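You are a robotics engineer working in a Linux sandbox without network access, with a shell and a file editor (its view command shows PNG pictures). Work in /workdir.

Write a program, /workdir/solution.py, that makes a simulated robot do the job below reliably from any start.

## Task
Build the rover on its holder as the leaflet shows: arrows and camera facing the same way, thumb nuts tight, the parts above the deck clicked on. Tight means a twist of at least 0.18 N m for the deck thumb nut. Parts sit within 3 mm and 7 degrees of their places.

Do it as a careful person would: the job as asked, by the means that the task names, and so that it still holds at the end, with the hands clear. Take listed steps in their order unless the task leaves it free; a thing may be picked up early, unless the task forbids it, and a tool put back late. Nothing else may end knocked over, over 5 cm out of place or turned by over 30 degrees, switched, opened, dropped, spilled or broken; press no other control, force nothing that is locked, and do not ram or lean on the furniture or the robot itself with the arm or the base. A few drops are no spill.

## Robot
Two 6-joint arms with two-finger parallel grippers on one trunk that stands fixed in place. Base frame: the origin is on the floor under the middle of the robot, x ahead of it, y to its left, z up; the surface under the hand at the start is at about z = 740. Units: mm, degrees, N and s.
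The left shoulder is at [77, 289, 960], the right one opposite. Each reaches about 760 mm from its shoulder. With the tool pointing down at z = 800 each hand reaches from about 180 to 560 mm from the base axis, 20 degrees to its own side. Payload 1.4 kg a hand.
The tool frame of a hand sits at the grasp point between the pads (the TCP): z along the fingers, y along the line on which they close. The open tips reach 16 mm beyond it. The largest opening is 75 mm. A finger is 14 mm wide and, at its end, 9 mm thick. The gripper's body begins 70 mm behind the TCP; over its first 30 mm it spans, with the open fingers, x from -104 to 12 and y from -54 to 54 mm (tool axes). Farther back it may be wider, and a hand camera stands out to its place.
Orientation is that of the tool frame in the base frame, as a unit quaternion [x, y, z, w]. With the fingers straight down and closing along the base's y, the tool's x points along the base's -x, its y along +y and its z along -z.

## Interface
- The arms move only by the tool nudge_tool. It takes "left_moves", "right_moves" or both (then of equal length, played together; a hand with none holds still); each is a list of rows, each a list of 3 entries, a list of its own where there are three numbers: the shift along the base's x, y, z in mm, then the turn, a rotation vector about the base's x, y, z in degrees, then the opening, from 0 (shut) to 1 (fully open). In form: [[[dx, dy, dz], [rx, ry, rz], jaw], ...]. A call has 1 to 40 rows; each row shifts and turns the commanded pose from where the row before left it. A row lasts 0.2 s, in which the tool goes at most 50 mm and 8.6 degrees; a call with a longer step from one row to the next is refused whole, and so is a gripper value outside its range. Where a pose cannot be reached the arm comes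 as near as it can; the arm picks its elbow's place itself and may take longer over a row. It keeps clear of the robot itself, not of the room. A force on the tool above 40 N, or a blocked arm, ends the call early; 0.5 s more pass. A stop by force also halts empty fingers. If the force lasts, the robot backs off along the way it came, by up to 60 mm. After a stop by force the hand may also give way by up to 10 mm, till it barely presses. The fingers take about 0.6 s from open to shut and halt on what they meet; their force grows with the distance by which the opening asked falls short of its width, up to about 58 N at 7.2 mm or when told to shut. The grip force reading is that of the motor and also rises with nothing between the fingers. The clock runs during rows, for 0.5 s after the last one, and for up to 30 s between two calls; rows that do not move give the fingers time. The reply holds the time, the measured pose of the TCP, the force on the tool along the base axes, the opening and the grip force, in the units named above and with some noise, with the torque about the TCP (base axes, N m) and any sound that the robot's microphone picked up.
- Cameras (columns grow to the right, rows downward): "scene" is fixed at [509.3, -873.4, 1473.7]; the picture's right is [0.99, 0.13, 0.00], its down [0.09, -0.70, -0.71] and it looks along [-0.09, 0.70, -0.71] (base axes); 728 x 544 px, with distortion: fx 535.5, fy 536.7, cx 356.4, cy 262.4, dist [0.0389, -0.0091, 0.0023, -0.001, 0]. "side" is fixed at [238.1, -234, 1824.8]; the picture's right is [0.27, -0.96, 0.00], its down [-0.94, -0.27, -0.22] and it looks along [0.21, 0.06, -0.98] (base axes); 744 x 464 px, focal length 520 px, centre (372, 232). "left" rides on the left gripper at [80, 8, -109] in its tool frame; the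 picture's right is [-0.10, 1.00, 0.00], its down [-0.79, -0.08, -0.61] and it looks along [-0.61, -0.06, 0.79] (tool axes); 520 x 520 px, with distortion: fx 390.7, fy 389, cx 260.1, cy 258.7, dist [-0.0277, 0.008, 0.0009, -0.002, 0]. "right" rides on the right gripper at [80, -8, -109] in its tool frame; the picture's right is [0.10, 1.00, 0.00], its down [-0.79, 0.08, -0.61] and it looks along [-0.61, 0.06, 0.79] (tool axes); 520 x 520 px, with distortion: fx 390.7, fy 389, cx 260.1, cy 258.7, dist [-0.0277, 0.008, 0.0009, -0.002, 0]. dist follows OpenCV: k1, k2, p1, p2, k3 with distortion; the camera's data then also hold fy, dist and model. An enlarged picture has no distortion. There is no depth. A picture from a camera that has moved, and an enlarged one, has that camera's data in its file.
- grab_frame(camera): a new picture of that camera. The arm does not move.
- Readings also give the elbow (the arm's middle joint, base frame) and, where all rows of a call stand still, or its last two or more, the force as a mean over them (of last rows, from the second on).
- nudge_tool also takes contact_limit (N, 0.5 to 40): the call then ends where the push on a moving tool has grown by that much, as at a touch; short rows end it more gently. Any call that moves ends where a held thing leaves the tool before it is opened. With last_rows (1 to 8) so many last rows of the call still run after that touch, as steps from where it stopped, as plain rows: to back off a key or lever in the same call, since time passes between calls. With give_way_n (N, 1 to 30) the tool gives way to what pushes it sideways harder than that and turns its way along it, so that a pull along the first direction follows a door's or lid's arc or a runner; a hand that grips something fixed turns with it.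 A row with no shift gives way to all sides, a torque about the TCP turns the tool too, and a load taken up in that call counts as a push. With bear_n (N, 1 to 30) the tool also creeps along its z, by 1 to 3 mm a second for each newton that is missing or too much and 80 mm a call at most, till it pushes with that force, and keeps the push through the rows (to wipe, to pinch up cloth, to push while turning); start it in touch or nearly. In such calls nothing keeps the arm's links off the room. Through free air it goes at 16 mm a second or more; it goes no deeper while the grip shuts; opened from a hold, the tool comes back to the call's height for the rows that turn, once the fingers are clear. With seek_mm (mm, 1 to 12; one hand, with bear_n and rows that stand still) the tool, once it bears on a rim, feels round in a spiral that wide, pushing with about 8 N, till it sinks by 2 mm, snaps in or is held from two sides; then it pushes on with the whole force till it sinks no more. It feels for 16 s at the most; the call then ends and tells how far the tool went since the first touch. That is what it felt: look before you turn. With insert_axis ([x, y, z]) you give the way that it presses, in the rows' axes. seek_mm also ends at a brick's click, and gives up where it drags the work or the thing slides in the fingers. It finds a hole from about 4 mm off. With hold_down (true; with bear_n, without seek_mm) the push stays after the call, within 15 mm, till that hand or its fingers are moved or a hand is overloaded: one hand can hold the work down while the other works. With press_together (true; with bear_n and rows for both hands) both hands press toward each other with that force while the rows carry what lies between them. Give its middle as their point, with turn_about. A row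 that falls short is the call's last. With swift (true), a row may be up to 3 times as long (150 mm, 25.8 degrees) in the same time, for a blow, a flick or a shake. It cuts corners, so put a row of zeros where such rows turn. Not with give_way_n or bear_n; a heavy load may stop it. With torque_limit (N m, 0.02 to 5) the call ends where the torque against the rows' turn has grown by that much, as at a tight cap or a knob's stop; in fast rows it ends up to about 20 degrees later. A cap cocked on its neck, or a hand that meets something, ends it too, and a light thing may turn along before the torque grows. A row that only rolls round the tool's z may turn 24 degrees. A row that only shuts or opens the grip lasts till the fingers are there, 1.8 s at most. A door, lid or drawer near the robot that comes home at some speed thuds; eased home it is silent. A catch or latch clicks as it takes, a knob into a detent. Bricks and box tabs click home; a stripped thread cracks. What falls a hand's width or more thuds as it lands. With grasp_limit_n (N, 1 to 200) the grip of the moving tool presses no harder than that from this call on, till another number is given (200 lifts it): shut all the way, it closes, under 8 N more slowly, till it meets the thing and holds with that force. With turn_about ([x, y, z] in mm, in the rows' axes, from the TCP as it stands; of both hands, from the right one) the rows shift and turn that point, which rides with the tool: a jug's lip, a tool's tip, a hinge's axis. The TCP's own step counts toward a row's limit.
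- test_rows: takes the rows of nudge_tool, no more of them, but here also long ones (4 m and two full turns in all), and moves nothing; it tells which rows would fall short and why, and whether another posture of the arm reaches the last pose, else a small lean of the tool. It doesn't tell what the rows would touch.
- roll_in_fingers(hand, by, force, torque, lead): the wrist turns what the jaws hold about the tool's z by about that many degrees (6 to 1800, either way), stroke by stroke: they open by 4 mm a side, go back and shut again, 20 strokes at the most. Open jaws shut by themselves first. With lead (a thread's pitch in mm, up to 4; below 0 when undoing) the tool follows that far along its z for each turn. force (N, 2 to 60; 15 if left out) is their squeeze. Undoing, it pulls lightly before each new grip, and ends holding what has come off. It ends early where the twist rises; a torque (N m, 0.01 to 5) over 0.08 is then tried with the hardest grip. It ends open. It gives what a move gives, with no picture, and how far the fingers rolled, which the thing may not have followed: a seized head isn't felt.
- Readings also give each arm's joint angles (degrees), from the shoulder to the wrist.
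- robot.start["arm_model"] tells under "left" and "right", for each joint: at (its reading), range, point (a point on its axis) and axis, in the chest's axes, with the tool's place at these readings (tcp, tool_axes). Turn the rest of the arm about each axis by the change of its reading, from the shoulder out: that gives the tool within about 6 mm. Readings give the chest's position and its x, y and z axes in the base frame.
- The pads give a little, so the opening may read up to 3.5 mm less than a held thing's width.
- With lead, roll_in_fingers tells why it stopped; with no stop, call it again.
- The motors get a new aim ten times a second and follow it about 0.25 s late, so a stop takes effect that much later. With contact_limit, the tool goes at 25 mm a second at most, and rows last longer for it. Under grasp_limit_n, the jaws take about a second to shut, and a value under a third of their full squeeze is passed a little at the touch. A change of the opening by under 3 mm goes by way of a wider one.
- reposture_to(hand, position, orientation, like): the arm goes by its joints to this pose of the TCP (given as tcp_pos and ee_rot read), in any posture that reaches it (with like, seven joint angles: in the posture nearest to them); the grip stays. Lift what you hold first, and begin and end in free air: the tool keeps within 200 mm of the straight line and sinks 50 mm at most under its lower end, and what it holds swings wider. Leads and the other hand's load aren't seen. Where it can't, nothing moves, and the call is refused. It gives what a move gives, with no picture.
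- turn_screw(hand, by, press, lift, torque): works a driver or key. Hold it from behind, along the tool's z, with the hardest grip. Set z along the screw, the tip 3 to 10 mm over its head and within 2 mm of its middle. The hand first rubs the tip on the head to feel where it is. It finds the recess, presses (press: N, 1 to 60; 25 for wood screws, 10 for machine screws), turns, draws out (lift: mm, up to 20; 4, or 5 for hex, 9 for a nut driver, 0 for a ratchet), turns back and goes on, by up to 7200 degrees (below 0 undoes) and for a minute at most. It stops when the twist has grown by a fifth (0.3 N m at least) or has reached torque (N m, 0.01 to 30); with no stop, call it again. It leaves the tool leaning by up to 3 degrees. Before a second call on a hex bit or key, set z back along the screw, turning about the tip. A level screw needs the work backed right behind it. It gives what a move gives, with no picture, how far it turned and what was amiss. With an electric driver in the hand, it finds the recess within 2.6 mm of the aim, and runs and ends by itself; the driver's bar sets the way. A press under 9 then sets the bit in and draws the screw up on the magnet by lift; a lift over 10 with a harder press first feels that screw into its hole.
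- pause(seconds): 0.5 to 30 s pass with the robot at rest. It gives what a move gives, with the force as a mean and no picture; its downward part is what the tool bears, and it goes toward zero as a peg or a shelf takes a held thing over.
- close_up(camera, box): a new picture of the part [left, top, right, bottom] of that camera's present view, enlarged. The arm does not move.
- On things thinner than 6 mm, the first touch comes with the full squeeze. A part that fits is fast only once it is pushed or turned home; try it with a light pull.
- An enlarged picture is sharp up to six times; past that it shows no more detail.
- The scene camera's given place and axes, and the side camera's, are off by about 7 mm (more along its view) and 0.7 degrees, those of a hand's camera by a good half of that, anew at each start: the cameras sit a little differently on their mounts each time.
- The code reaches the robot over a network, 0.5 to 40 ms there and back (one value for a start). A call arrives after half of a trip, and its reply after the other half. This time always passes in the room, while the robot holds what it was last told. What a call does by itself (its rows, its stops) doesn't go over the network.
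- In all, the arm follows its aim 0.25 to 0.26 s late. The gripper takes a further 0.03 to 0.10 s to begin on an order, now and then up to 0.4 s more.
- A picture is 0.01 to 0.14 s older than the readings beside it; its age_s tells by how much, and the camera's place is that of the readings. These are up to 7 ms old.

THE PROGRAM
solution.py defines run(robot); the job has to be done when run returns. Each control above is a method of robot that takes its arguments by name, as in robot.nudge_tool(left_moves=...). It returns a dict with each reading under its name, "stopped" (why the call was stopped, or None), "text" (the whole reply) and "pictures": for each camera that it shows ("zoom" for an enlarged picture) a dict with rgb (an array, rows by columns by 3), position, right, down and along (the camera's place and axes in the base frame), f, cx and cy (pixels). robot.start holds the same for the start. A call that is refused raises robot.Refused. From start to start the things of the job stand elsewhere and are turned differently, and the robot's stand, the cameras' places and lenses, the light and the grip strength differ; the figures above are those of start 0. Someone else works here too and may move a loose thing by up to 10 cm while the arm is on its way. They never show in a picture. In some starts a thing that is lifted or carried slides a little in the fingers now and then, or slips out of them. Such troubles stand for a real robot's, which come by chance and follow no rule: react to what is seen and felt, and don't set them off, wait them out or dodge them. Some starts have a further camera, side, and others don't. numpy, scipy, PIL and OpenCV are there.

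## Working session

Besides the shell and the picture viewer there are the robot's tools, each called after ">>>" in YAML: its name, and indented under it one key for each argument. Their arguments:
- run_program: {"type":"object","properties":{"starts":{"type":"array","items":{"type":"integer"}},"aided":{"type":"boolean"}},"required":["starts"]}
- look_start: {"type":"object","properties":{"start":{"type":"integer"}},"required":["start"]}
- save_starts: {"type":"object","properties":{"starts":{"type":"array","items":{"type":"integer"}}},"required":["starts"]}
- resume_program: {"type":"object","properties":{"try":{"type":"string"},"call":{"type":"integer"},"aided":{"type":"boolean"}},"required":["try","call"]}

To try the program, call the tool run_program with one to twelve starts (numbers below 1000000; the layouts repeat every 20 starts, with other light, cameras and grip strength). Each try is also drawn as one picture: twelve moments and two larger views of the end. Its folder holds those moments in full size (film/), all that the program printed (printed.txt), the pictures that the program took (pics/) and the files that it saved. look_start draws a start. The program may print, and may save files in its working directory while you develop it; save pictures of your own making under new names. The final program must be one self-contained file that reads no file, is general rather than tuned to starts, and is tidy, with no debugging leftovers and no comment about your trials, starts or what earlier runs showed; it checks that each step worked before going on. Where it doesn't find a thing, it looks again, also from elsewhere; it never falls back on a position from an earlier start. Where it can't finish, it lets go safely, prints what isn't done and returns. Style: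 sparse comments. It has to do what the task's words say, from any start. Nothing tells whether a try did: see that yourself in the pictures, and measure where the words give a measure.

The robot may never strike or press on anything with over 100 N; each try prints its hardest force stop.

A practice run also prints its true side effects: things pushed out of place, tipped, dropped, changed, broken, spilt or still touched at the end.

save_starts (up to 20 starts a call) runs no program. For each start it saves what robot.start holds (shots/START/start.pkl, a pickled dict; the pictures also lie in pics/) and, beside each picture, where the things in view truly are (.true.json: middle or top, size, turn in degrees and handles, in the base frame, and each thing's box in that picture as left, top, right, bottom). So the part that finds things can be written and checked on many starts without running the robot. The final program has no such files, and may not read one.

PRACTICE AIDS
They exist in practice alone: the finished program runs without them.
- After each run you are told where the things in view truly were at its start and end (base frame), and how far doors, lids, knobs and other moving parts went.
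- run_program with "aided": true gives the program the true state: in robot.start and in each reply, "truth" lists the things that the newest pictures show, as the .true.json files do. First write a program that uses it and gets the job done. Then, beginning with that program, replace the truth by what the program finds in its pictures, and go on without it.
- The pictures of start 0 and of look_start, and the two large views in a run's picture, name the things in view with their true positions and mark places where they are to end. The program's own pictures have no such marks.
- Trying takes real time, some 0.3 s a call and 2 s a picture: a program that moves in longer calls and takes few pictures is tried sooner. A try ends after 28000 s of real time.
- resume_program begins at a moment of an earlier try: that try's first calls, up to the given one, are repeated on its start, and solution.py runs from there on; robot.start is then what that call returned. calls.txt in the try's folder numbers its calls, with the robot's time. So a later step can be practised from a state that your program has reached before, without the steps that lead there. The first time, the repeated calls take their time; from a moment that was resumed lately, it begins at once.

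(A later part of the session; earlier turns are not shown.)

```bash
cd /workdir && cat src/70_skills.py src/55_steps.py src/65_seek.py
```

```text
# ---------------------------------------------------------------- taking and leaving things

def centred(hold, grasp):
    """The nearest pose in the hand that the closed fingers allow."""
    off = pose_twist(hold @ grasp)
    return twist_pose(off * [1, 0, 1, 0, 1, 0]) @ inv(grasp)


def close(A, B, shift, turn):
    off = pose_twist(inv(A) @ B)
    return norm(off[:3]) < shift and norm(off[3:]) < turn


class Handler(Seeker):
    def approach(self, move):
        """Bring the open hand over the thing and look; gives the move as it can be made from there."""
        arm, thing = move.arm, move.thing
        self.use(arm)
        for _ in range(3):
            above = shifted(thing.T @ move.grasp, move.way_in + 22 * UP)
            arm.jaw = min(move.opening + 10, SPAN)
            if not self.travel(arm, arm.nearest_joints(above[None])[0]):
                break
            self.locate(arm, thing)
            better = best_move([arm], Site(self.world, thing, thing.T, way_out(self.world, thing), above), move.end)
            if better is None:
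                break
            move = better
            if close(above, shifted(thing.T @ move.grasp, move.way_in + 22 * UP), 22, 18):
                return move
        thing.fail(thing.T @ move.grasp)
        return None

    def reach(self, move):
        """Lower the fingers round the thing; tells whether they stand well."""
        arm, thing = move.arm, move.thing
        arm.jaw = move.opening
        arm.glide([shifted(thing.T @ move.grasp, share * move.way_in) for share in (1, 0.75, 0.48)], 50)
        for tolerance in (0, 1, 1.3, 1.8):
            view, others = self.look(arm), self.world.bodies(thing.middle, 110, [thing])
            prior = information(thing.T, (3, 3, 0.5 if thing.kind is not DRIVE else 1), (1, 1, 2), about=thing.shape.centre)
            fit = refine(view, thing.shape, thing.T, prior, grounded(thing.kind, thing.T), others, (12, 8, 5, 4, 3, 2.5))
            off = pose_twist(inv(arm.tool) @ fit.T @ move.grasp)
            say('at grasp', off, fit.found, fit.match, view=view, item=(thing.shape, fit.T))
            if fit.found < 0.35 or fit.match < 0.4 or arm.stopped or tolerance and off[2] > 7:
                return False
            thing.T = fit.T
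            if np.all(np.abs(off) < tolerance * np.array([2, 2.2, 2, 2.5, 4, 2.5])):
                return True
            arm.glide([shifted(thing.T @ move.grasp, share * move.way_in) for share in ((0,) if tolerance else (0.36, 0))], 25)
        return False

    def grip(self, move):
        """Close the fingers on the thing; tells whether the hand has it."""
        move = self.approach(move)
        if move is None:
            return False
        arm, thing = move.arm, move.thing
        if self.reach(move):
            self.hold = self.sure_hold = centred(inv(arm.tool) @ thing.T, move.grasp)
            arm.set_jaw(move.width - 0.5, 0)
            say('closed', arm.gap - move.width)
            if -4.5 < arm.gap - move.width < 3:
                self.held, self.move = thing, move
                arm.load = (WEIGHTS.get(thing.kind, 0.15), apply(self.hold, thing.shape.centre))
                return True
            arm.set_jaw(move.opening)
        thing.fail(thing.T @ move.grasp)
        arm.glide([shifted(arm.tool, move.way_in)])
        return False

    def take(self, move):
        """Pick the thing up; tells whether the hand has it."""
        if not self.grip(move):
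            return False
        self.active.glide([shifted(self.active.tool, shift) for shift in self.move.start.way_out], hold=0)
        self.check_grip()
        return True

    def drag(self, thing):
        """Draw a thing that no hand can take into the open, but not a button by its cap; tells whether that could be done."""
        if thing.kind is BUTTON and thing.T[2, 2] > 0.7:
            return False
        plan = best_drag(self.world, self.arms, thing, self.chassis.T)
        for _ in range(3):
            if plan is None:
                return False
            arm, tool, way_in, shift = plan
            self.use(arm)
            arm.jaw, above = 0.0, shifted(tool, way_in + 14 * UP)
            say('== drag', thing.kind.name, thing.middle, arm.name, arm.rough_joints(tool), shift, arm.robot.t)
            self.travel(arm, arm.nearest_joints(above[None])[0])
            self.locate(arm, thing)
            plan = best_drag(self.world, [arm], thing, self.chassis.T, tool)
            if plan and close(above, shifted(plan[1], plan[2] + 14 * UP), 25, 20):
                break
        else:
            return False
        arm, tool, way_in, shift = plan
        arm.glide([shifted(tool, share * way_in) for share in (1, 0.4)], 40)
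        before = thing.middle
        self.world.refit(self.look(arm), thing, 8)
        tool = shifted(tool, thing.middle - before)
        arm.glide([shifted(tool, 4 * UP), shifted(tool, -5 * UP)], 20)
        say('pressed', arm.tool[:3, 3] - tool[:3, 3], view=self.look(arm), item=(thing.shape, thing.T))
        path = np.linspace(0, 1, 2 + int(norm(shift) / 5))[1:, None] * shift
        arm.rub(pose(arm.tool[:3, 3] + path, tool[:3, :3]), apply(tool, [0, 0, 16]), 3.5)
        moved = arm.tool[:3, 3] - tool[:3, 3]
        say('dragged', arm.tool[:3, 3] - tool[:3, 3], shift)
        arm.glide([shifted(arm.tool, way_in), shifted(arm.tool, way_in + 14 * UP)])
        thing.T = shifted(thing.T, moved * [1, 1, 0] * (1 if moved[2] > -5 else 0.2))
        thing.failures, thing.misses = thing.failures + [tool], 0
        self.locate(arm, thing)
        return True

    def check_grip(self):
        arm, thing = self.active, self.held
        thing.T = arm.tool @ self.hold
        if arm.gap < self.move.width - 7:
            self.held, arm.load = None, NO_LOAD
            raise self.lose(thing)

    def carry(self, T):
        """Bring the held thing to a pose, or as near to it as the arm can."""
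        arm = self.active
        self.travel(arm, arm.nearest_joints((T @ inv(self.hold))[None])[0])
        self.check_grip()

    def lower(self, goal, heights, speed):
        """Move the held thing straight through some heights over its goal; gives its offset from that."""
        self.active.glide([shifted(goal, z * UP) @ inv(self.hold) for z in heights], speed, point=goal[:3, 3])
        self.check_grip()
        off = np.r_[self.held.T[:3, 3] - goal[:3, 3], pose_twist(inv(goal) @ self.held.T)[3:]]
        say('   at', off)
        return off

    def measure_hold(self, view):
        """Find how the thing sits in the fingers now; tells whether the view showed that."""
        arm, thing, grasp = self.active, self.held, self.move.grasp
        tool, others = arm.tool, self.world.bodies(thing.middle, 60, [thing])

        def pulled(hold, sideways=3.0, tilt=5.0):
            T, across = tool @ centred(hold, grasp), unit(np.cross(tool[:3, 1], UP))
            axes = np.c_[across, tool[:3, 1], np.cross(across, tool[:3, 1])]
            prior = information(T, (sideways, 0.6, 3), (0.6, tilt, 0.8), axes, apply(grasp, [0, 0, 9]))
            return refine(view, thing.shape, tool @ hold, prior, T, others, (10, 7, 5, 4, 3, 2.5))

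        fit = pulled(self.sure_hold, *((0.6, 0.5) if thing.shape.radius < 30 else (3, 1.2 if thing.kind is DRIVE else 0.6)))
        if fit.found < 0.75:
            turns = pose((0, 0, 9)) @ pose(R=spin(1, np.arange(-48, 49, 6))) @ pose((0, 0, -9))
            poses = slide(view, thing.shape, tool @ turns @ self.hold, 14, level=False)[:4] if fit.found < 0.62 else []
            other = max((pulled(hold) for hold in [self.hold] + [inv(tool) @ T for T in poses]), key=lambda f: f.found)
            if other.found > max(fit.found + 0.12, 0.5):
                say('slid', fit.found, pose_twist(inv(tool) @ fit.T @ grasp))
                fit, self.sure_hold = other, inv(tool) @ other.T
        say('hold', pose_twist(inv(tool) @ fit.T @ grasp), fit.found, fit.match, fit.seen, view=view, item=(thing.shape, fit.T))
        if fit.found > 0.35:
            self.hold, thing.T = inv(tool) @ fit.T, fit.T
        return fit.found > 0.35

    def as_held(self):
        """The grasp that the hand really has."""
        return Grasps(self.held.kind, [inv(self.hold)], [self.move.width], [0])

    def open_hand(self):
        arm = self.active
        arm.load = NO_LOAD
        arm.relax()
        arm.set_jaw(self.move.release)
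        self.held = None

    def let_go(self):
        self.open_hand()
        self.active.glide([shifted(self.active.tool, self.move.way_back)])

    def put_down(self, planned=True):
        """Leave the held thing on the table: where the move meant it to go if that can be, else at the nearest free place."""
        arm, thing, move = self.active, self.held, self.move
        for _ in range(3):
            if not planned:
                site = resting_site(self.world, arm, thing, self.chassis.T, self.as_held())
                if site is None:
                    raise Unfinished(f'there is no place to put the {thing.kind.name} down')
                move.end_at(site, 0, inv(self.hold))
            before = self.hold
            self.carry(shifted(move.goal, 30 * UP))
            self.measure_hold(self.look(arm))
            planned = close(before, self.hold, 6, 6)
            if planned:
                break
        self.lower(move.goal, (16, -7), 30)
        self.let_go()
        thing.T, thing.misses = pose(np.r_[thing.T[:2, 3], move.goal[2, 3]], move.goal[:3, :3]), 0


# ---------------------------------------------------------------- the leaflet's steps

class Step:
    """Where the parts of a kind sit on their base, how deep they go in, and below what height they are surely in."""

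    def __init__(self, kind, base, seats, depth, entered, **limits):
        self.kind, self.base, self.seats, self.depth, self.entered = kind, base, seats, depth, entered
        self.drop = 1.8 if kind in (NUT, BUTTON) else 3
        self.hover, self.limits = depth + 22, {'steepest': 50, 'ease': 32, 'care': 1.4, **limits}

    def site(self, world, thing, T, **options):
        return Site(world, thing, T, [(self.depth + 12) * UP], **self.limits, **options)


STEPS = [
    Step(BATTERY, CHASSIS, [flat(0, -3.9, 0)], 8, 4.2),
    Step(DRIVE, CHASSIS, [flat(0, 0, 0, 120 * k) @ flat(0, 72.2, 0) for k in range(3)], 7.6, 4),
    Step(SPACER, CHASSIS, [pose(at) for at in STUDS], STUD_TOP, STUD_TOP - 5.5),
    Step(DECK, CHASSIS, [flat(0, 0, DECK_TOP)], 13.3, 8.5, ease=20),
    Step(NUT, DECK, [pose(at) for at in STUDS], 8.5, 3.5, ease=22, least_bend=SUPPLE, turning=True),
    Step(BUTTON, DECK, [flat(50, -22, 0)], 10, 8, ease=22, least_bend=SUPPLE, turning=True),
    Step(BOARD, DECK, [flat(0, 52, 4)], 7, 3.2),
    Step(MAST, DECK, [flat(0, -2, 0)], 23, 18),
    Step(CAMERA, MAST, [flat(0, 0, 86.2)], 9, 5),
]


def choose(world, arms, step, things, seats, rover):
    """The next Move toward filling one of the seats, and the seat's number if it ends there."""
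    starts = {thing: Site(world, thing, thing.T, way_out(world, thing)) for thing in things}
    ends = {(thing, k): step.site(world, thing, T) for thing in things for k, T in seats.items()}
    best, limit = (None, None), np.inf
    for (thing, k), end in ends.items():
        move = best_move(arms, starts[thing], end, limit)
        if move:
            best, limit = (move, k), move.cost
    for thing in sorted(things, key=lambda t: min(starts[t].effort(arm).min() for arm in arms)):
        if limit < 2.2:
            break
        k = min(seats, key=lambda k: min(ends[thing, k].effort(arm).min() for arm in arms))
        move = staged_move(world, arms, thing, starts[thing], ends[thing, k], rover)
        if move and move.cost + 0.6 < limit:
            return move, None
    return best


def half_done(world, arms, step, things, seats):
    """A Move for a part that already lies on one of the seats, and that seat's number."""
    for thing, (k, seat) in itertools.product(things, seats.items()):
        offs = pose_twist(inv(seat) @ thing.T @ step.kind.twins)
        if np.any((norm(offs[:, :2]) < 6) & (np.abs(offs[:, 2] - step.depth / 2) < step.depth / 2 + 6) & (norm(offs[:, 3:]) < 15)):
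            return best_move(arms, step.site(world, thing, thing.T), step.site(world, thing, seat)), k
    return None, None


# ---------------------------------------------------------------- finding things again

class Lost(Exception):
    """A part is not where it was thought to be."""

    def __init__(self, thing):
        super().__init__(f'a {thing.kind.name} is not where it was')
        self.thing = thing


class Seeker(Surveyor):
    def look(self, arm, point=None, radius=None):
        return Shot(arm, point, radius).view()

    def peer(self, point, distance, count):
        """Views of a point from some different sides."""
        for arm in sorted(self.arms, key=lambda a: norm(a.home[:3, 3] - point) - 150 * (a is self.active)):
            choices = arm.vantages(point, distance, slants=(10, 25, 40, 52), rise=13)
            choices = choices[arm.tool_at(choices)[:, 2, 3] > TABLE + 0.4 * distance]
            if len(choices) and len(choices := self.roomy(arm, choices)):
                for q in spread(choices, count, arm.q):
                    self.travel(arm, q)
                    yield self.look(arm)
                return

    def lose(self, thing):
        self.world.things.remove(thing)
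        return Lost(thing)

    def locate(self, arm, thing):
        """Look at a thing and at its neighbours."""
        world, view = self.world, self.look(arm)
        fit = world.refit(view, thing, 16)
        if not confirming(fit) and (fit.seen > 0.25 or fit.wooden > 0.7):
            floor = TABLE + max(clearance(thing.kind, grounded(thing.kind, thing.T)), 0)
            fit = search(view, thing.kind, thing.middle, 30, world.bodies(thing.middle, 130, [thing]), True, floor)
            say('search', fit.found, fit.match, fit.seen, view=view, item=(thing.shape, fit.T))
            if not convincing(fit):
                raise self.lose(thing)
            thing.T = fit.T
        world.review(view, [t for t in world.near(thing.middle, 70, [thing]) if t.loose or t.kind is REST])

    def hunting_views(self, kind, last):
        """Views of ever less likely places for a missing part."""
        if last is not None:
            yield from self.peer(np.r_[last[:2], TABLE], 340, 3)
        for shift in (-10, 8):
            doubts = [spot for spot in self.world.doubts if spot[2][kind.colour] > 0.12]
            for place, _, _ in sorted(doubts, key=lambda spot: -spot[2][kind.colour])[:5]:
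                yield from self.peer(np.r_[place, TABLE], 240, 1)
            for arm in self.arms:
                yield from (shot.view() for shot in self.sweep(arm, shift))
            for way in range(shift, 360 + shift, 60):
                yield from self.peer(apply(self.chassis.T, spin(2, way) @ [110, 0, -28]), 280, 1)

    def hunt(self, kind, count, last=None, dropped=True):
        """Look round until so many loose parts of the kind are known; tells whether they are."""
        world, views = self.world, []
        for view in self.hunting_views(kind, last):
            views.append(view)
            say('hunt', kind.name, view=view)
            world.review(view, [t for t in world.near(view.T[:3, 3], 400) if t.loose], [kind])
            if kind is DECK:
                world.find_plate(views[-3:], DECK)
            elif dropped and len(world.loose(kind)) < count:
                world.notice_aloft(view, kind, self.fitted.get((DECK, 0), self.chassis))
            if len(world.loose(kind)) >= count:
                return True
        return False
```

```bash
cd /workdir && cat src/40_arm.py
```

```text
# ---------------------------------------------------------------- the arms

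LOWER = np.array([-148, -88, 24, -88, 2, -118.0])
UPPER = np.array([173, 118, 175, 88, 178, 118.0])
STIFFNESS = np.array([80, 80, 80, 10, 10, 10]) * DEG
FASTEST = np.array([40, 35, 40, 45, 45, 60.0])
LAG = np.array([0.06, 0.06, 0.06, 0.16, 0.16, 0.16])
ROW = 0.2
SPAN = 75.0
FOCAL = 390.0
NO_LOAD = (0.0, np.zeros(3))
TIP = np.array([44.0, 0.0, 166.25])


def chain(side, q):
    """A point on each joint's axis, the axes, and the tool's pose, for joint angles q."""
    q = np.moveaxis(np.asarray(q, float), -1, 0)
    turn = spin(2, side * q[0])
    base = np.broadcast_to([60.0, -300.0 * side, 960.0], turn.shape[:-1])
    shoulder = base + 20 * turn[..., 0]
    elbow = shoulder + 264 * (turn @ spin(1, q[1]))[..., 2]
    wrist = elbow + turn @ spin(1, q[1] + q[2]) @ np.array([-60.0, 0.0, 245.0])
    pitch = turn @ spin(1, q[1] + q[2] + q[3])
    hand = wrist + 74 * pitch[..., 2]
    R = pitch @ spin(0, side * (q[4] - 90)) @ spin(2, side * q[5])
    axes = [side * turn[..., 2]] + [turn[..., 1]] * 3 + [side * pitch[..., 0], side * R[..., 2]]
    return np.stack([base, shoulder, elbow, wrist, hand, hand], -2), np.stack(axes, -2), pose(hand + R @ TIP, R)


def solve(side, T):
    """Joint angles for the tool's pose; the elbow is left straight where it is out of reach."""
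    R = T[..., :3, :3]
    x, y, z = np.moveaxis(T[..., :3, 3] - R @ TIP - [60.0, -300.0 * side, 960.0], -1, 0)
    turn = np.arctan2(y, x) / DEG
    M = spin(2, -turn) @ R
    pitch = wrap(np.arctan2(M[..., 0, 2], M[..., 2, 2]) / DEG - 140) + 140
    M = spin(1, -pitch) @ M
    swing = np.arctan2(-M[..., 1, 2], M[..., 2, 2]) / DEG
    roll = np.arctan2(-M[..., 0, 1], M[..., 0, 0]) / DEG
    r, z = np.hypot(x, y) - 20 - 74 * np.sin(pitch * DEG), z - 74 * np.cos(pitch * DEG)
    upper, fore = 264.0, np.hypot(60, 245)
    bend = np.arccos(np.clip((r * r + z * z - upper ** 2 - fore ** 2) / (2 * upper * fore), -1, 1))
    lift = (np.arctan2(r, z) - np.arctan2(fore * np.sin(bend), upper + fore * np.cos(bend))) / DEG
    elbow = (bend + np.arctan2(60, 245)) / DEG
    return np.stack([side * turn, lift, elbow, pitch - lift - elbow, 90 + side * swing, side * roll], -1)


def leeway(q):
    """Degrees left to the nearest joint's end."""
    return np.minimum(q - LOWER - [0, 0, 1, 0, 0, 0], UPPER - q).min(-1)


def joint_torques(side, q, force, point):
    """Torques in N m that make up a force at a point of the hand."""
    points, axes, _ = chain(side, q)
    return np.sum(axes * np.cross(np.asarray(point)[..., None, :] - points, force), -1) / 1000


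def own_weight(side, q):
    points, axes, T = chain(side, q)
    middles = [(points[..., 1, :] + points[..., 2, :]) / 2, (points[..., 2, :] + points[..., 3, :]) / 2,
               points[..., 3, :], points[..., 4, :], points[..., 4, :] + 70 * T[..., :3, 2]]
    return sum(np.sum(axes * np.cross(middle[..., None, :] - points, -UP), -1) * (np.arange(6) <= k + 1) * mass / 102
               for k, (middle, mass) in enumerate(zip(middles, (1.4, 1.0, 0.45, 0.35, 0.9))))


def friction(side, q):
    """Degrees by which each joint trails its aim; that grows with the joint's load."""
    return [0.33, 0.45, 0.35, 0.5, 0.63, 0.57] + np.abs(own_weight(side, q)) * [0, 0.085, 0.09, 0.3, 0.3, 0]


def camera_pose(picture):
    U, _, V = np.linalg.svd(np.c_[picture['right'], picture['down'], picture['along']])
    return pose(picture['position'], U @ V)


class Errors:
    """How an arm differs from its readings: its stand, its joints' zeros, their flex and slack, its fingers' place."""
    SPREAD = np.r_[20, 20, 10, 1, 1, 3, 0.01, [1.5] * 2, [3] * 3, 0.001, [0.1] * 2, [0.7] * 2, 0.1, [0.06] * 6, [2] * 3, [0.3] * 3]
    USUAL = np.r_[[0] * 12, 0, 0.1, 0.1, 0.7, 0.3, 0, [-0.1] * 6, [0] * 6]

    def __init__(self, values=USUAL):
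        self.values = values
        self.zero, self.flex, self.slack = values[6:24].reshape(3, 6)
        self.stand, self.tip = twist_pose(values[:6]), twist_pose(values[24:])


class Arm:
    """One arm, driven by its joints, with each aim set ahead by what friction and damping hold back."""

    def __init__(self, robot, name):
        self.robot, self.name, self.side = robot, name, 1 if name == 'right' else -1
        self.home = pose([60, -300 * self.side, 960])
        self.errors, self.jaw, self.load, self.clicked = Errors(), SPAN, NO_LOAD, False
        self.read(robot.start)
        self.aim, self.rows = self.q.copy(), 0
        self.mount = inv(chain(self.side, self.q)[2]) @ camera_pose(robot.start['pictures'][name])
        self.camera, self.wood = self.mount, None

    def read(self, reply):
        p = reply[self.name + '_tcp_pos']
        turned = solve(self.side, pose(p, Rotation.from_quat(reply[self.name + '_ee_rot']).as_matrix()))
        joints = np.delete(reply[self.name + '_joint angles'], 2)
        self.q = solve(self.side, pose(p, chain(self.side, (turned + joints) / 2)[2][:3, :3]))
        self.overstretched = joints[2] < 18
        self.gap, self.stopped, self.text = reply[self.name + '_finger_gap'], reply.get('stopped'), reply.get('text', '')
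        self.torque = np.array(reply[self.name + '_wrist_torque'])
        self.listen(self.text)

    def listen(self, text):
        """A part snaps as it clicks on, and pops as it comes off again."""
        for sound in re.findall('snap|pop', ' '.join(re.findall('heard.*', text))):
            self.clicked = sound == 'snap'

    def sag(self, q):
        """What must be added to the aims to bear the arm and its load: a weight at a point in the tool's frame."""
        weight, point = self.load
        T = chain(self.side, q)[2]
        torque = joint_torques(self.side, q, weight * UP, T[..., :3, 3] + T[..., :3, :3] @ point)
        return torque / STIFFNESS - 0.02 * own_weight(self.side, q)

    def strain(self):
        return np.clip((self.aim - self.q - self.sag(self.q)) / friction(self.side, self.q), -1, 1)

    def offsets(self, q, strain, errors):
        return errors.zero + errors.flex * own_weight(self.side, q) + errors.slack * strain

    def tool_at(self, q, strain=0.0, errors=None):
        errors = errors or self.errors
        T = chain(self.side, q + self.offsets(q, strain, errors))[2]
        return self.home @ errors.stand @ inv(self.home) @ T @ errors.tip

    def rough_joints(self, T):
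        return solve(self.side, self.home @ inv(self.errors.stand) @ inv(self.home) @ T @ inv(self.errors.tip)) - self.errors.zero

    def joints_for(self, T, strain=0.0):
        q = self.rough_joints(T)
        true = q + self.errors.zero
        return true - self.offsets(true - self.offsets(q, strain, self.errors), strain, self.errors)

    def nearest_joints(self, tools, strain=0.0, margin=(2.5, 9.5, 2.5)):
        """Joint angles for tool poses; where a joint would come too near its end, the tool leans in or out instead."""
        across = unit(np.cross(tools[:, :3, 3] - self.home[:3, 3], UP))
        leans = np.r_[0, np.outer(np.arange(1, 50), [1, -1]).ravel()]
        turns = Rotation.from_rotvec((leans[:, None, None] * DEG * across).reshape(-1, 3)).as_matrix()
        q = self.joints_for(pose(tools[:, :3, 3], turns.reshape(len(leans), -1, 3, 3) @ tools[:, :3, :3]), strain)
        spare = (np.minimum(q - LOWER, UPPER - q)[..., 1:4] - margin).min(-1)
        best = np.argmax(np.minimum(spare, 0) - 0.01 * np.abs(leans)[:, None], 0)
        return np.clip(q[best, np.arange(len(tools))], LOWER + 1, UPPER - 1)

    @property
    def tool(self):
        return self.tool_at(self.q, self.strain())

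    def synchronise(self, q=None):
        """Give the arm an aim outright, so that it is known again; tells whether the arm took it."""
        if q is None:
            self.aim = self.q.copy()
            q = self.q + self.sag(self.q) + self.overstretched * np.array([0, -18, 28, -12, 0, 0])
        q = np.clip(q, LOWER + 0.3, UPPER - 0.3)
        T = chain(self.side, q)[2]
        try:
            self.read(self.robot.reposture_to(hand=self.name, position=T[:3, 3].tolist(), like=np.insert(q, 2, 0).tolist(),
                                              orientation=Rotation.from_matrix(T[:3, :3]).as_quat().tolist()))
        except self.robot.Refused:
            say('refused reposture')
            return False
        self.aim, self.rows = q, 0
        return True

    def refresh(self, rows=100):
        """The sum of many rows drifts, and a stop of either arm resets both: give the aim outright now and then."""
        if self.rows >= rows:
            self.synchronise(self.aim)

    def send(self, aims, **options):
        """Play joint aims, one for each row, split where a row would be too long; tells whether all were played."""
        path = [self.aim]
        for aim in np.clip(aims, LOWER + 0.3, UPPER - 0.3):
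            step = pose_twist(inv(chain(self.side, path[-1])[2]) @ chain(self.side, aim)[2])
            path += list(np.linspace(path[-1], aim, 2 + int(max(norm(step[:3]) / 47, norm(step[3:]) / 8.2)))[1:])
        T = chain(self.side, path)[2]
        shifts = np.diff(T[:, :3, 3], axis=0)
        turns = Rotation.from_matrix(T[1:, :3, :3] @ T[:-1, :3, :3].transpose(0, 2, 1)).as_rotvec() / DEG
        rows = [[s, t, self.jaw / SPAN] for s, t in zip(shifts.tolist(), turns.tolist())]
        for first in range(0, len(rows), 40):
            self.read(self.robot.nudge_tool(**{self.name + '_moves': rows[first:first + 40]}, **options))
            self.aim = path[min(first + 40, len(rows))]
            self.rows += len(rows[first:first + 40])
            if self.stopped or self.overstretched or 'short by' in self.text:
                stopped = self.stopped or 'out of reach'
                self.synchronise()
                self.stopped = stopped
                return False
        return True

    def follow(self, path, hold=2, extra=0.0, **options):
        """Run through joint angles, one for each row; extra are torques to be added."""
        path = np.vstack([self.q, path])
        steps = np.diff(path, axis=0)
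        ways = np.sign(steps) * (np.abs(path - self.q).max(0) > 0.1)
        for k in range(1, len(ways)):
            ways[k] = np.where(np.abs(steps[k]) < 0.01, ways[k - 1], ways[k])
        lead = friction(self.side, path[1:])
        if np.abs(path - self.q).max() < 3:
            lead = np.clip((self.aim - self.q - self.sag(self.q)) * ways, lead, 1.4 * lead)
        aims = path[1:] + self.sag(path[1:]) + lead * ways + extra / STIFFNESS
        aims[:-1] += (steps[1:] + steps[:-1]) / 2 * LAG / ROW
        return self.send(np.vstack([aims] + [aims[-1]] * hold), **options)

    def paced(self, route, speed):
        """One set of joint angles for each row along a route, easing in and out; speed is in mm a second."""
        route = np.vstack([np.linspace(a, b, 9)[:-1] for a, b in zip([self.q, *route], route)] + [route[-1]])
        T = chain(self.side, route)[2]
        steps = pose_twist(inv(T[:-1]) @ T[1:])
        seconds = np.r_[0, np.cumsum(np.max([norm(steps[:, :3]) / speed, norm(steps[:, 3:]) / min(38, speed / 2.5),
                                             np.max(np.abs(np.diff(route, axis=0)) / FASTEST, 1)], 0))]
        rise, fall = 1 + speed // 90, min(speed / 16, 4)
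        k = np.arange(int(seconds[-1] / ROW + (rise + fall) / 2) + 1) + 0.5
        rate = np.minimum(np.minimum((k + 0.3) / rise, k[::-1] / fall), 1)
        at = np.cumsum(rate) / rate.sum() * seconds[-1]
        return np.stack([np.interp(at, seconds, joint) for joint in route.T], 1)

    def go(self, route, speed=180.0, hold=2, **options):
        return self.follow(self.paced(np.atleast_2d(route), speed), hold, **options)

    def glide(self, targets, speed=70.0, hold=2, point=None):
        """Move the tool along straight lines through the poses; for a point's sake, the wrist does the finest turn."""
        tools = [self.tool]
        for T in targets:
            start, twist = tools[-1], pose_twist(inv(tools[-1]) @ T)
            tools += list(start @ twist_pose(np.linspace(0, 1, 2 + int(norm(twist[:3]) / 12))[1:, None] * twist))
        q = self.joints_for(np.array(tools), self.strain())
        steps = np.diff(q, axis=0)
        strain = np.where(np.abs(steps) > 0.1, np.sign(steps), self.strain())
        q = self.nearest_joints(np.array(tools[1:]), strain, 1.5)
        if point is not None and np.abs(q[:, 0] - self.q[0]).max() < 0.3:
            points, axes, _ = chain(self.side, q[-1])
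            J = np.vstack([np.cross(axes, point - points).T * DEG, axes.T]) * np.c_[[3, 3, 3, 1, 1, 3]]
            q += np.outer(self.q[0] - q[:, 0], np.r_[1, np.linalg.lstsq(J[:, 1:], -J[:, 0], rcond=None)[0]])
        return self.go(np.clip(q, LOWER, UPPER), speed, hold)

    def pushing(self, force, point, q):
        """The aims that make a force at a point of the hand, with the joints at q."""
        ways = np.sign(self.joints_for(shifted(self.tool, 3 * unit(force))) - self.joints_for(self.tool))
        return q + self.sag(q) + friction(self.side, q) * ways + joint_torques(self.side, q, force, point) / STIFFNESS

    def push(self, force, point, q=None, rows=4, hold=2):
        aim = self.pushing(force, point, self.q if q is None else q)
        return self.send(np.vstack([np.linspace(self.aim, aim, rows + 1)[1:]] + [aim] * hold))

    def rub(self, tools, point, force, grip=0.4):
        """Slide through the poses, one for each row, pressing a point of the hand down."""
        q = self.nearest_joints(tools, self.strain(), 1.5)
        along = unit(np.gradient(tools[:, :3, 3], axis=0))
        return self.follow(q, 1, joint_torques(self.side, q, force * (grip * along - UP)[:, None], point))

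    def relax(self):
        return self.send(np.linspace(self.aim, self.q + self.sag(self.q), 3)[1:])

    def set_jaw(self, *widths):
        for width in widths:
            self.jaw = float(np.clip(width, 0, SPAN))
            self.send([self.aim])

    def snap(self, point=None, radius=None):
        """A picture, enlarged round a point if one is given, taken once the arm is still."""
        box = [0, 0, 520, 520]
        if point is not None:
            x, y, z = apply(inv(self.tool @ self.camera), point)
            half = np.clip(FOCAL * radius / max(z, 1), 44, 260)
            middle = np.clip(np.array([x, y]) * FOCAL / max(z, 1) + 260, half, 520 - half)
            box = np.r_[middle - half, middle + half].round().astype(int).tolist()
        for _ in range(3):
            reply = self.robot.close_up(camera=self.name, box=box)
            self.listen(reply['text'])
            picture = reply['pictures']['zoom']
            if norm(picture['position'] - (chain(self.side, self.q)[2] @ self.mount)[:3, 3]) < 2.8:
                break
            say('moving', picture['position'] - (chain(self.side, self.q)[2] @ self.mount)[:3, 3])
            self.read(self.robot.pause(seconds=0.5))
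        return picture

    def vantages(self, point, distance, slants=(10, 25, 40), rolls=(-40, 0, 40), rise=10):
        """Joint angles from which the camera sees a point just beyond the fingertips."""
        way, slant, roll = (g.ravel() for g in np.meshgrid(np.arange(0, 360, 20.0), slants, rolls))
        sight = spin(2, way) @ spin(1, -slant) @ np.array([[0, 1, 0], [1, 0, 0], [0, 0, -1.0]]) @ spin(2, roll)
        q = self.joints_for(pose(point - distance * sight[..., 2], sight @ spin(0, -rise)) @ inv(self.camera))
        return q[leeway(q) > 3]

    def calibrate(self, sightings):
        """Fit the errors to sightings: (q, strain, a thing's pose from the camera, its true pose)."""
        q, strain, seen, true = (np.array(column) for column in zip(*sightings))

        def misfit(values):
            off = pose_twist(inv(true) @ self.tool_at(q, strain, Errors(values)) @ self.camera @ seen)
            return np.r_[(off / [0.5, 0.5, 0.6, 0.25, 0.25, 0.15]).ravel(), (values - Errors.USUAL) / Errors.SPREAD]

        result = least_squares(misfit, self.errors.values, x_scale=Errors.SPREAD, loss='soft_l1', f_scale=2.0, max_nfev=12)
        self.errors = Errors(result.x)
        return result.fun[:6 * len(q)].reshape(-1, 6)
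```

```bash
cd /workdir && cat src/50_plan.py
```

```text
# ---------------------------------------------------------------- planning

STEEPEST = 64.0
HOVER = 38.0
SUPPLE = 44.0


@functools.lru_cache(maxsize=None)
def field(shape):
    return Field(shape, *((1.0, 16) if shape is FINGER else (3.0, 45) if shape.radius > 80 else (1.5, 24)))


def in_frames(T, X):
    return (X.astype(np.float32) - T[:, None, :3, 3].astype(np.float32)) @ T[:, :3, :3].astype(np.float32)


def hand_room(T, gaps, fine, coarse):
    """How far the hand at the poses T is from the table and from points; its body counts as nearer than it is."""
    lowest = [(T[:, 2, None, :3] * shape.points).sum(-1) + T[:, 2, 3:] - TABLE for shape in (FINGER, BODY)]
    fingers = np.minimum(lowest[0], lowest[0] - 2 * T[:, 2, 1:2] * FINGER.points[:, 1]).min(1) - np.abs(T[:, 2, 1]) * gaps / 2
    X = in_frames(T, fine)
    X[..., 1] = np.abs(X[..., 1]) - np.reshape(gaps, (-1, 1)) / 2
    fingers = np.minimum(fingers, field(FINGER)(X).min(1, initial=15))
    body = np.minimum(lowest[1].min(1), field(BODY)(in_frames(T, coarse)).min(1, initial=42))
    return np.minimum(fingers, body / 2 - 2)


def link_room(arm, q, points):
    """The same for the wrist and the forearm."""
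    joints = chain(arm.side, q)[0][:, 2:5]
    X = np.concatenate([np.linspace(joints[:, 0], joints[:, 1], 6, axis=1), joints[:, 2:]], 1)
    distance = np.minimum(cKDTree(points).query(X, distance_upper_bound=120)[0], X[..., 2] - TABLE)
    return (distance.min(1) - 50) / 2


class Grasps:
    """Tool poses in a kind's frame: one row for each of its twins, one column for each sort of grasp."""

    def __init__(self, kind, poses, widths, costs):
        self.poses, self.widths, self.costs = kind.twins[:, None] @ np.array(poses), np.array(widths), np.array(costs)


@functools.lru_cache(maxsize=None)
def grasps_of(kind):
    poses, widths, costs = [], [], []
    for point, axis, width, cost in PINCHES[kind]:
        start = np.c_[np.roll(axis, -1), axis, np.roll(axis, 1)]
        for flip in (0, 180) if kind.period in (180, 360) else (0,):
            for depth, extra, first in ((9, 0, 0), (12.5, 0.35, 0), (15.5, 1.6, 3.75)) + ((20, 1.5, 2.5),) * (kind is BUTTON):
                for R in start @ spin(1, np.arange(first, 360, 7.5)) @ spin(2, flip):
                    poses.append(pose(point - depth * R[:, 2], R))
                    widths.append(width)
                    costs.append(cost + extra)
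    poses, widths, own = np.array(poses), np.array(widths), kind.shape.cloud(4)
    X = in_frames(poses, own)
    body = field(BODY)(X).min(1)
    X[..., 1] = np.abs(X[..., 1]) - widths[:, None] / 2
    room = np.where(X[..., 1] > 1, field(FINGER)(X), 20).min(1)
    keep = (room > 2.5) & (body > 8)
    return Grasps(kind, poses[keep], widths[keep], (costs + 0.8 * ramp(-room, -8, -2.5) ** 2)[keep])


def effort(arm, tools, rise=HOVER, steepest=STEEPEST, ease=45.0, care=0.6, least_bend=0):
    """The cost of tool poses by their slant, a stretched elbow and the joints' ends; infinite out of reach."""
    slant = np.arccos(np.clip(-tools[..., 2, 2], -1, 1)) / DEG
    cost = np.full(slant.shape, np.inf)
    able = slant < steepest
    low, high = (arm.rough_joints(shifted(tools[able], lift * UP)) for lift in (0, rise))
    spare, bend = np.minimum(leeway(low), leeway(high)), np.minimum(low[:, 2], high[:, 2])
    strain = ramp(-spare, -12, 0) ** 2 + 1.5 * ramp(-bend, -64, -27) ** 2 + 2.5 * ramp(-low[:, 2], -42, -28) ** 2
    blind = tools[able][:, 0] @ [56, 0, -76, 1] < 185
    cost[able] = np.where((spare > 1.5) & (bend > least_bend), (slant[able] / ease) ** 2 + care * strain + blind, np.inf)
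    return cost


def turned_from(tool, tools):
    """From 0 for tools that point as this one does, to 1 from about 25 degrees on."""
    return ramp(3 - np.sum(tool[:3, :3] * tools[..., :3, :3], (-2, -1)), 0, 0.2)


def resembles(tool, tools):
    return (norm(tools[..., :3, 3] - tool[:3, 3]) < 12) & (turned_from(tool, tools) < 0.75)


class Site:
    """A thing at a pose where it is to be taken or left, and the room that the hand has there."""

    def __init__(self, world, thing, T, way_out=(HOVER * UP,), favoured=None, grasps=None, turning=False, **limits):
        self.thing, self.T, self.way_out = thing, T, np.array(way_out)
        self.favoured, self.turning, self.limits = favoured, turning, limits
        self.grasps = grasps or grasps_of(thing.kind)
        self.least = 0.3 if grasps else 1.5
        self.tools, middle = T @ self.grasps.poses, apply(T, thing.shape.centre)
        self.fine, self.coarse = world.points(middle, 125, 5, [thing]), world.points(middle, 420, 12, [thing])
        self.with_own = np.vstack([self.fine, apply(T, thing.shape.cloud(5))])
        self.efforts, self.rated = {}, {}

    def effort(self, arm):
        if arm not in self.efforts:
            cost = effort(arm, self.tools, self.way_out[-1, 2], **self.limits)
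            if self.turning:
                ahead = np.cumprod([np.roll(cost < np.inf, k, 0) for k in range(17)], 0).sum(0)
                cost += np.where(ahead > 3, 1.6 * ramp(-ahead, -17, -3) ** 2, np.inf)
            cost += sum(0.7 * resembles(tool, self.tools) for tool in self.thing.failures)
            if self.favoured is not None:
                cost += 0.4 * turned_from(self.favoured, self.tools)
            self.efforts[arm] = cost
        return self.efforts[arm]

    def rate(self, arm, sort):
        """The cheapest use of one sort of grasp here: cost, twin, opening, and the way by which the empty hand comes."""
        if (arm, sort) not in self.rated:
            base, best = self.effort(arm)[:, sort], (np.inf, 0, 0, None)
            for twin in np.argsort(base):
                if base[twin] >= best[0] - 0.05:
                    break
                room, opening, way = self.room(arm, self.tools[twin, sort], self.grasps.widths[sort])
                cost = base[twin] + 1.5 * ramp(-room, -8, 0) ** 2
                if room > self.least and cost < best[0]:
                    best = (cost, twin, opening, way)
            self.rated[arm, sort] = best
        return self.rated[arm, sort]

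    def room(self, arm, tool, width):
        shut = hand_room(tool[None], width, self.fine, self.coarse)[0]
        best = (-np.inf, 0, None)
        if shut < self.least:
            return best
        path = np.vstack([np.linspace(a, b, 4)[1:] for a, b in zip([np.zeros(3), *self.way_out], self.way_out)])
        shut = min(shut, hand_room(pose(tool[:3, 3] + path, tool[:3, :3]), width, self.fine, self.coarse).min(),
                   link_room(arm, arm.rough_joints(tool[None]), np.vstack([CHEST[:1], self.coarse]))[0])
        for spare, way in itertools.product((17, 9), (HOVER * UP, -HOVER * tool[:3, 2])):
            opening = min(width + spare, SPAN)
            tools = pose(tool[:3, 3] + np.linspace(0, 1, 5)[:, None] * way, tool[:3, :3])
            room = min(shut, hand_room(tools, opening, self.with_own, self.coarse).min())
            if room > best[0] + 0.5 and leeway(arm.rough_joints(tools[-1])) > 0.5:
                best = (room, opening, way)
            if best[0] >= min(shut, 6.5):
                break
        return best


class Move:
    """One way to take a thing from one site and leave it at another with the same grasp."""

    def __init__(self, arm, sort, start, end):
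        self.arm, self.thing, self.start, self.end = arm, start.thing, start, end
        self.cost, twin, self.opening, self.way_in = start.rate(arm, sort)
        self.grasp, self.width = start.grasps.poses[twin, sort], start.grasps.widths[sort]
        if self.cost < np.inf:
            self.cost += start.grasps.costs[sort] + self.end_at(end, sort, self.grasp)

    def end_at(self, site, sort, grasp):
        """Leave the thing at this site, if the hand has room there; gives the cost."""
        cost, twin, release, way_back = site.rate(self.arm, sort)
        if cost < np.inf:
            self.end, self.goal, self.release, self.way_back = site, site.tools[twin, sort] @ inv(grasp), release, way_back
        return cost


def best_move(arms, start, end, limit=np.inf):
    """The cheapest Move between two sites that costs less than the limit, if there is one."""
    base = np.array([start.effort(arm).min(0) + end.effort(arm).min(0) + start.grasps.costs for arm in arms])
    best = None
    for k, sort in zip(*np.unravel_index(np.argsort(base, None), base.shape)):
        if base[k, sort] >= limit - 0.05:
            break
        move = Move(arms[k], sort, start, end)
        if move.cost < limit:
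            best, limit = move, move.cost
    return best


def takeable(world, arms, thing):
    site = Site(world, thing, thing.T, way_out(world, thing))
    return any(min(usable(site, arm, site.effort(arm).min(0) + site.grasps.costs, 3).values(), default=9) < 4.5 for arm in arms)


def way_out(world, thing):
    """Shifts that take a thing off the table: straight up, else out from under what is over it first."""
    X = apply(inv(thing.T), world.points(thing.middle, thing.shape.radius + 100, 4, [thing]))
    back = thing.T[:3, :3].T

    def room(path):
        return field(thing.shape)(X - (path @ back.T)[:, None]).min(initial=20)

    least, rise = min(room(np.zeros((1, 3))), 3) - 0.1, np.linspace(4, HOVER, 9)[:, None] * UP
    if room(rise) >= least:
        return [HOVER * UP]
    for length in (10, 20, 32, 46, 62):
        ends = spin(2, np.arange(0, 360, 15))[:, :, 0] * length + 1.5 * UP
        rooms = [room(end + rise) * (room(np.linspace(0.3, 1, 5)[:, None] * end) >= least - 1.5) for end in ends]
        if max(rooms) > 5:
            return [ends[np.argmax(rooms)], ends[np.argmax(rooms)] + HOVER * UP]
    return [HOVER * UP]


def free_places(world, thing, rover):
    """Places on the open table where a thing can be put down, clear of the others and of the rover."""
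    xy = GRID[::8, ::8].reshape(-1, 2)
    radius = norm((thing.shape.points - thing.shape.centre)[:, :2] if thing.T[2, 2] > 0.9 else
                  thing.shape.points - thing.shape.centre).max()
    others = np.vstack([apply(T, shape.cloud(12))[:, :2] for shape, T in world.bodies(without=[thing])] +
                       [[spot[0]] for spot in world.doubts])
    room = np.minimum(np.minimum(cKDTree(others).query(xy)[0], norm(xy - rover[:2, 3]) - 128), on_map(world.open_table, xy))
    keep = (room > radius + 12) & (norm(xy[:, None] - SHOULDERS).min(1) < 560)
    return xy[keep], 0.5 * ramp(radius - room[keep], -45, -12) + 1.5 * ramp(-xy[keep, 0], -330, -230)


@functools.lru_cache(maxsize=None)
def slant_costs(kind, posture):
    """For each sort of grasp, the cost of its slant where the thing rests so on the bare table."""
    grasps, nothing = grasps_of(kind), np.zeros((0, 3))
    tools = kind.resting(kind.downs[posture]) @ grasps.poses
    room = np.array([hand_room(row, np.minimum(grasps.widths + 9, SPAN), nothing, nothing) for row in tools])
    slants = angle(tools[..., :3, 2], -UP)
    return np.where((room > 1.5) & (slants < STEEPEST), (slants / 45) ** 2, np.inf).min(0)


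def staged_move(world, arms, thing, start, seat, rover):
    """A Move to a place on the table from which the thing can go to its seat, or else one that brings it nearer to that."""
    kind, grasps, present = thing.kind, start.grasps, thing.kind.posture(thing.T)
    places, crowding = free_places(world, thing, rover)
    direct = crowding + (norm(places - thing.middle[:2]) + norm(places - rover[:2, 3])) / 1500
    middling = crowding + np.abs(norm(places[:, None] - SHOULDERS) - 380).sum(1) / 500
    handy = present == 0 and norm(thing.middle[:2] - SHOULDERS).max() < 520
    for posture, onward in [(0, True)] + [(posture, False) for posture in range(present + (not handy))]:
        errand = direct if onward else middling
        order = np.argsort(errand)[:90 + 110 * (posture > 0)]
        yaws = np.arange(0, 360 if posture else kind.period or 1, 20)
        poses = pose(np.c_[places[order], 0 * order])[:, None] @ np.array([kind.resting(kind.downs[posture], yaw=y) for y in yaws])
        base = grasps.costs + slant_costs(kind, posture)
        firsts = {arm: usable(start, arm, start.effort(arm).min(0) + base, 10) for arm in arms}
        if onward:
            nexts = {arm: usable(seat, arm, seat.effort(arm).min(0) + base, 6) for arm in arms}
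        elif posture:
            base = grasps.costs + np.min([slant_costs(kind, k) for k in range(posture)], 0)
            sorts = np.argsort(base + slant_costs(kind, posture))[:6]
            nexts = {arm: {sort: base[sort] for sort in sorts} for arm in arms}
        cost = errand[order, None] + cheapest(firsts, poses, grasps) + (cheapest(nexts, poses, grasps) if onward or posture else 0)
        best, limit = None, np.inf
        for tried in range(50):
            i, j = np.unravel_index(np.argmin(cost), cost.shape)
            if cost[i, j] >= limit - 0.15 or best and tried > 13:
                break
            cost[norm(places[order] - places[order[i]]) < 40] += 0.1
            cost[:, j] += 0.05
            cost[i, j] = np.inf
            site = Site(world, thing, poses[i, j])
            move = best_move(arms, start, site)
            total = errand[order[i]] + (move.cost if move else np.inf)
            if move and onward:
                total += getattr(best_move(arms, site, seat), 'cost', np.inf)
            elif move and posture:
                total += min(own + site.rate(arm, sort)[0] for arm in arms for sort, own in nexts[arm].items())
            if total < limit:
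                best, limit = move, total
        if best:
            best.cost = limit + (0 if onward else 3)
            return best
    return None


def resting_site(world, arm, thing, rover, grasps):
    """A near place on the table where a thing can be left with the grasp that the hand has, upright if that can be."""
    kind = thing.kind
    places, crowding = free_places(world, thing, rover)
    errand = crowding + norm(places - thing.middle[:2]) / 400
    order = np.argsort(errand)[:40]
    for down in kind.downs:
        poses = np.array([kind.resting(down, 0, 0, yaw) for yaw in range(0, 360, 20)])
        poses = pose(np.c_[places[order], 0 * order])[:, None] @ poses
        cost = errand[order, None] + cheapest({arm: {0: 0}}, poses, grasps)
        for i, j in list(zip(*np.unravel_index(np.argsort(cost, None), cost.shape)))[:25]:
            site = cost[i, j] < np.inf and Site(world, thing, poses[i, j], grasps=grasps)
            if site and site.rate(arm, 0)[0] < np.inf:
                return site
    return None


def usable(site, arm, base, count):
    """Some cheap sorts of grasp that work at a site, with their costs there."""
    found = {}
    for sort in np.argsort(base):
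        if base[sort] == np.inf or len(found) == count:
            break
        if site.rate(arm, sort)[0] < np.inf:
            found[sort] = site.rate(arm, sort)[0] + site.grasps.costs[sort]
    return found


def cheapest(choices, poses, grasps):
    """For each pose of a thing, the least cost of reaching it with any of the arms' chosen sorts of grasp."""
    cost = np.full(poses.shape[:-2], np.inf)
    for arm, sorts in choices.items():
        for sort, own in sorts.items():
            cost = np.minimum(cost, own + effort(arm, poses[..., None, :, :] @ grasps.poses[:, sort]).min(-1))
    return cost


def fingertip_poses(thing, others):
    """Tool poses that set the shut fingertips on top of a thing, where they touch it, and a cost for a poor place."""
    X, normals, _ = thing.shape.skin(2.5)
    X = X[(normals @ thing.T[2, :3] > 0.75) & ~thing.shape.hides(apply(inv(thing.T), thing.middle + 500 * UP), X)]
    X = apply(thing.T, X)
    support = (norm((X[:, None] - X) * [1, 1, 2]) < 6).sum(1)
    beside = np.where(others[:, 2] > X[:, 2:], norm(X[:, None, :2] - others[:, :2]), 20).min(1, initial=20)
    costs = (1.5 * (norm(X[:, :2] - thing.middle[:2]) / thing.shape.radius) ** 2 + 1.5 * ramp(-support, -15, -3) +
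             3 * ramp(-beside, -10, -3))
    order = np.argsort(costs)
    order = order[np.sort(np.unique(np.floor(X[order] / (thing.shape.radius / 4.5)), axis=0, return_index=True)[1])[:24]]
    way, slant, roll = (g.ravel() for g in np.meshgrid(range(0, 360, 20), (12, 28, 42, 53, 61), range(0, 360, 30)))
    R = spin(2, way) @ spin(1, 180 - slant) @ spin(2, roll)
    corners = square(7, 9, 16) @ R.transpose(0, 2, 1)
    weights = np.exp(-corners[..., 2:])
    lowest = (corners * weights).sum(1) / weights.sum(1)
    return pose(X[order, None] - lowest, R).reshape(-1, 4, 4), np.repeat(X[order], len(R), 0), np.repeat(costs[order], len(R))


def drag_shifts(world, arms, thing, rover):
    """Shifts along which a thing can slide, with a cost for ending far from the arms or close to other things."""
    X = apply(inv(thing.T), world.points(thing.middle, thing.shape.radius + 110, 5, [thing]))
    shifts = np.vstack([spin(2, np.arange(0, 360, 15))[:, :, 0] * length for length in (25, 50, 80)])
    path = np.linspace(0, 1, 7)[:, None, None] * shifts @ thing.T[:3, :3]
    room = field(thing.shape)(X - path[:, :, None]).min(-1, initial=22)
    ends = thing.middle + shifts
    inland = np.minimum(on_map(world.open_table, ends) - thing.shape.radius - 10, on_map(world.open_table, ends - shifts / 2) - 15)
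    free = (room.min(0) >= np.minimum(room[0], 5) - 1.6) & (inland > 0)
    reaches = norm(ends[:, None, :2] - SHOULDERS)
    costs = (2 * ramp(-room[-1], -22, 0) + 2 * ramp(-norm(ends[:, :2] - rover[:2, 3]), -200, -100) +
             np.maximum(reaches.min(1) - 470, 0) / 30 + reaches.max(1) / 200 + 2 * ramp(-ends[:, 0], -330, -230))
    for k in [k for k in np.argsort(costs) if free[k]][:8]:
        moved = Thing(thing.kind, shifted(thing.T, shifts[k]))
        costs[k] -= 1.5 * takeable(world.changed([thing], [moved]), arms, moved)
    return shifts[free], costs[free]


def best_drag(world, arms, thing, rover, favoured=None):
    """How to draw a thing into the open with the fingertips: the arm, the tool's pose, its way in, and the shift."""
    fine, coarse = world.points(thing.middle, 190, 5, [thing]), world.points(thing.middle, 460, 12, [thing])
    near = np.vstack([fine[norm(fine - thing.middle) < 110], apply(thing.T, thing.shape.cloud(4))])
    shifts, outcomes = drag_shifts(world, arms, thing, rover)
    tools, spots, pressing = fingertip_poses(thing, fine)
    tipping = 1.5 * ramp((spots - thing.middle) @ unit(shifts).T, -4, 3) * (thing.shape.radius < 30)
    pressing = pressing + sum(0.7 * resembles(tool, tools) for tool in thing.failures)
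    if favoured is not None:
        pressing = pressing + 0.6 * turned_from(favoured, tools)
    best, limit = None, np.inf
    for arm in arms if len(shifts) else ():
        costs = pressing + effort(arm, tools, 22, ease=60)
        hopes = costs + (tipping + outcomes).min(1)
        order = np.argsort(hopes)[:min(np.isfinite(costs).sum(), 6000)]
        tried = 0
        for some in np.array_split(order, 1 + len(order) // 150) if len(order) else ():
            if hopes[some[0]] >= limit or tried > 24:
                break
            rooms = hand_room(shifted(tools[some], 4.5 * UP), 0, near, coarse)
            for k, room in list(zip(some[rooms > 2.5], rooms[rooms > 2.5]))[::3][:6]:
                tried += 1
                tool, ways = tools[k], np.array([24 * UP, -24 * tools[k, :3, 2] + 6 * UP])
                way = max(ways, key=lambda w: hand_room(pose(tool[:3, 3] + np.outer([0.5, 1], w), tool[:3, :3]), 0, near, coarse).min())
                path = pose(tool[:3, 3] + np.array([0.15, 0.4, 0.7, 1])[:, None, None] * shifts, tool[:3, :3])
                rooms = hand_room(shifted(path, 2 * UP).reshape(-1, 4, 4), 0, fine, coarse).reshape(4, -1).min(0)
                able = (rooms > 2) & (leeway(arm.rough_joints(path)).min(0) > 1)
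                total = np.where(able, costs[k] + tipping[k] + outcomes + 1.5 * ramp(-rooms, -8, 0) ** 2, np.inf)
                if total.min() < limit and link_room(arm, arm.rough_joints(tool[None]), np.vstack([CHEST[:1], coarse]))[0] > 2:
                    best, limit = (arm, tool, way, shifts[np.argmin(total)]), total.min()
    return best


def route(world, arm, q, held=None, hold=None):
    """Joint angles that lead to q, as low as leaves room for the hand and what it holds."""
    points = world.points(np.array([400, 0, 800]), 1000, 12, [held])
    between = arm.tool_at(np.linspace(arm.q, q, 3 + int(np.abs(q - arm.q).max() / 6)))
    ends = between[[0, -1], :3, 3]
    best = (-np.inf, None)
    for height in np.arange(ends[:, 2].min(), 1130, 20):
        up, down = (np.arange(12, height - z, 24)[:, None] * UP for z in ends[:, 2])
        across = shifted(between, np.maximum(height - between[:, 2, 3:], 0) * UP)
        tools = [shifted(between[0], d) for d in up] + list(across[1:-1]) + [shifted(between[-1], d) for d in down[::-1]]
        way = np.vstack([arm.nearest_joints(np.array(tools)), q])
        path = np.vstack([arm.q, way])
        steps = 1 + (norm(np.diff(arm.tool_at(path)[:, :3, 3], axis=0)) // 16).astype(int)
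        path = np.vstack([np.linspace(a, b, n + 1)[:-1] for a, b, n in zip(path, path[1:], steps)] + [q])
        tools = arm.tool_at(path)
        near = points[cKDTree(tools[:, :3, 3]).query(points, distance_upper_bound=420)[0] < 420]
        near = np.vstack([CHEST[:1], near])
        room = np.minimum(hand_room(tools, max(arm.gap, arm.jaw), near, near), link_room(arm, path, near))
        if held:
            T = tools @ hold
            lowest = apply(T, held.shape.points)[..., 2].min(1) - TABLE
            room = np.minimum(room, np.minimum(field(held.shape)(in_frames(T, near)).min(1), lowest) * 0.7)
        away = norm(tools[:, None, :3, 3] - ends) + np.abs(path[:, None] - path[[0, -1]]).max(-1)
        wanted = np.minimum(13, (room[[0, -1]] - 2.5 + 0.1 * away).min(1))
        margin = (room - wanted).min()
        if margin > best[0] + 0.5:
            best = (margin, way)
        if margin >= 0:
            return way
    return best[1]
```

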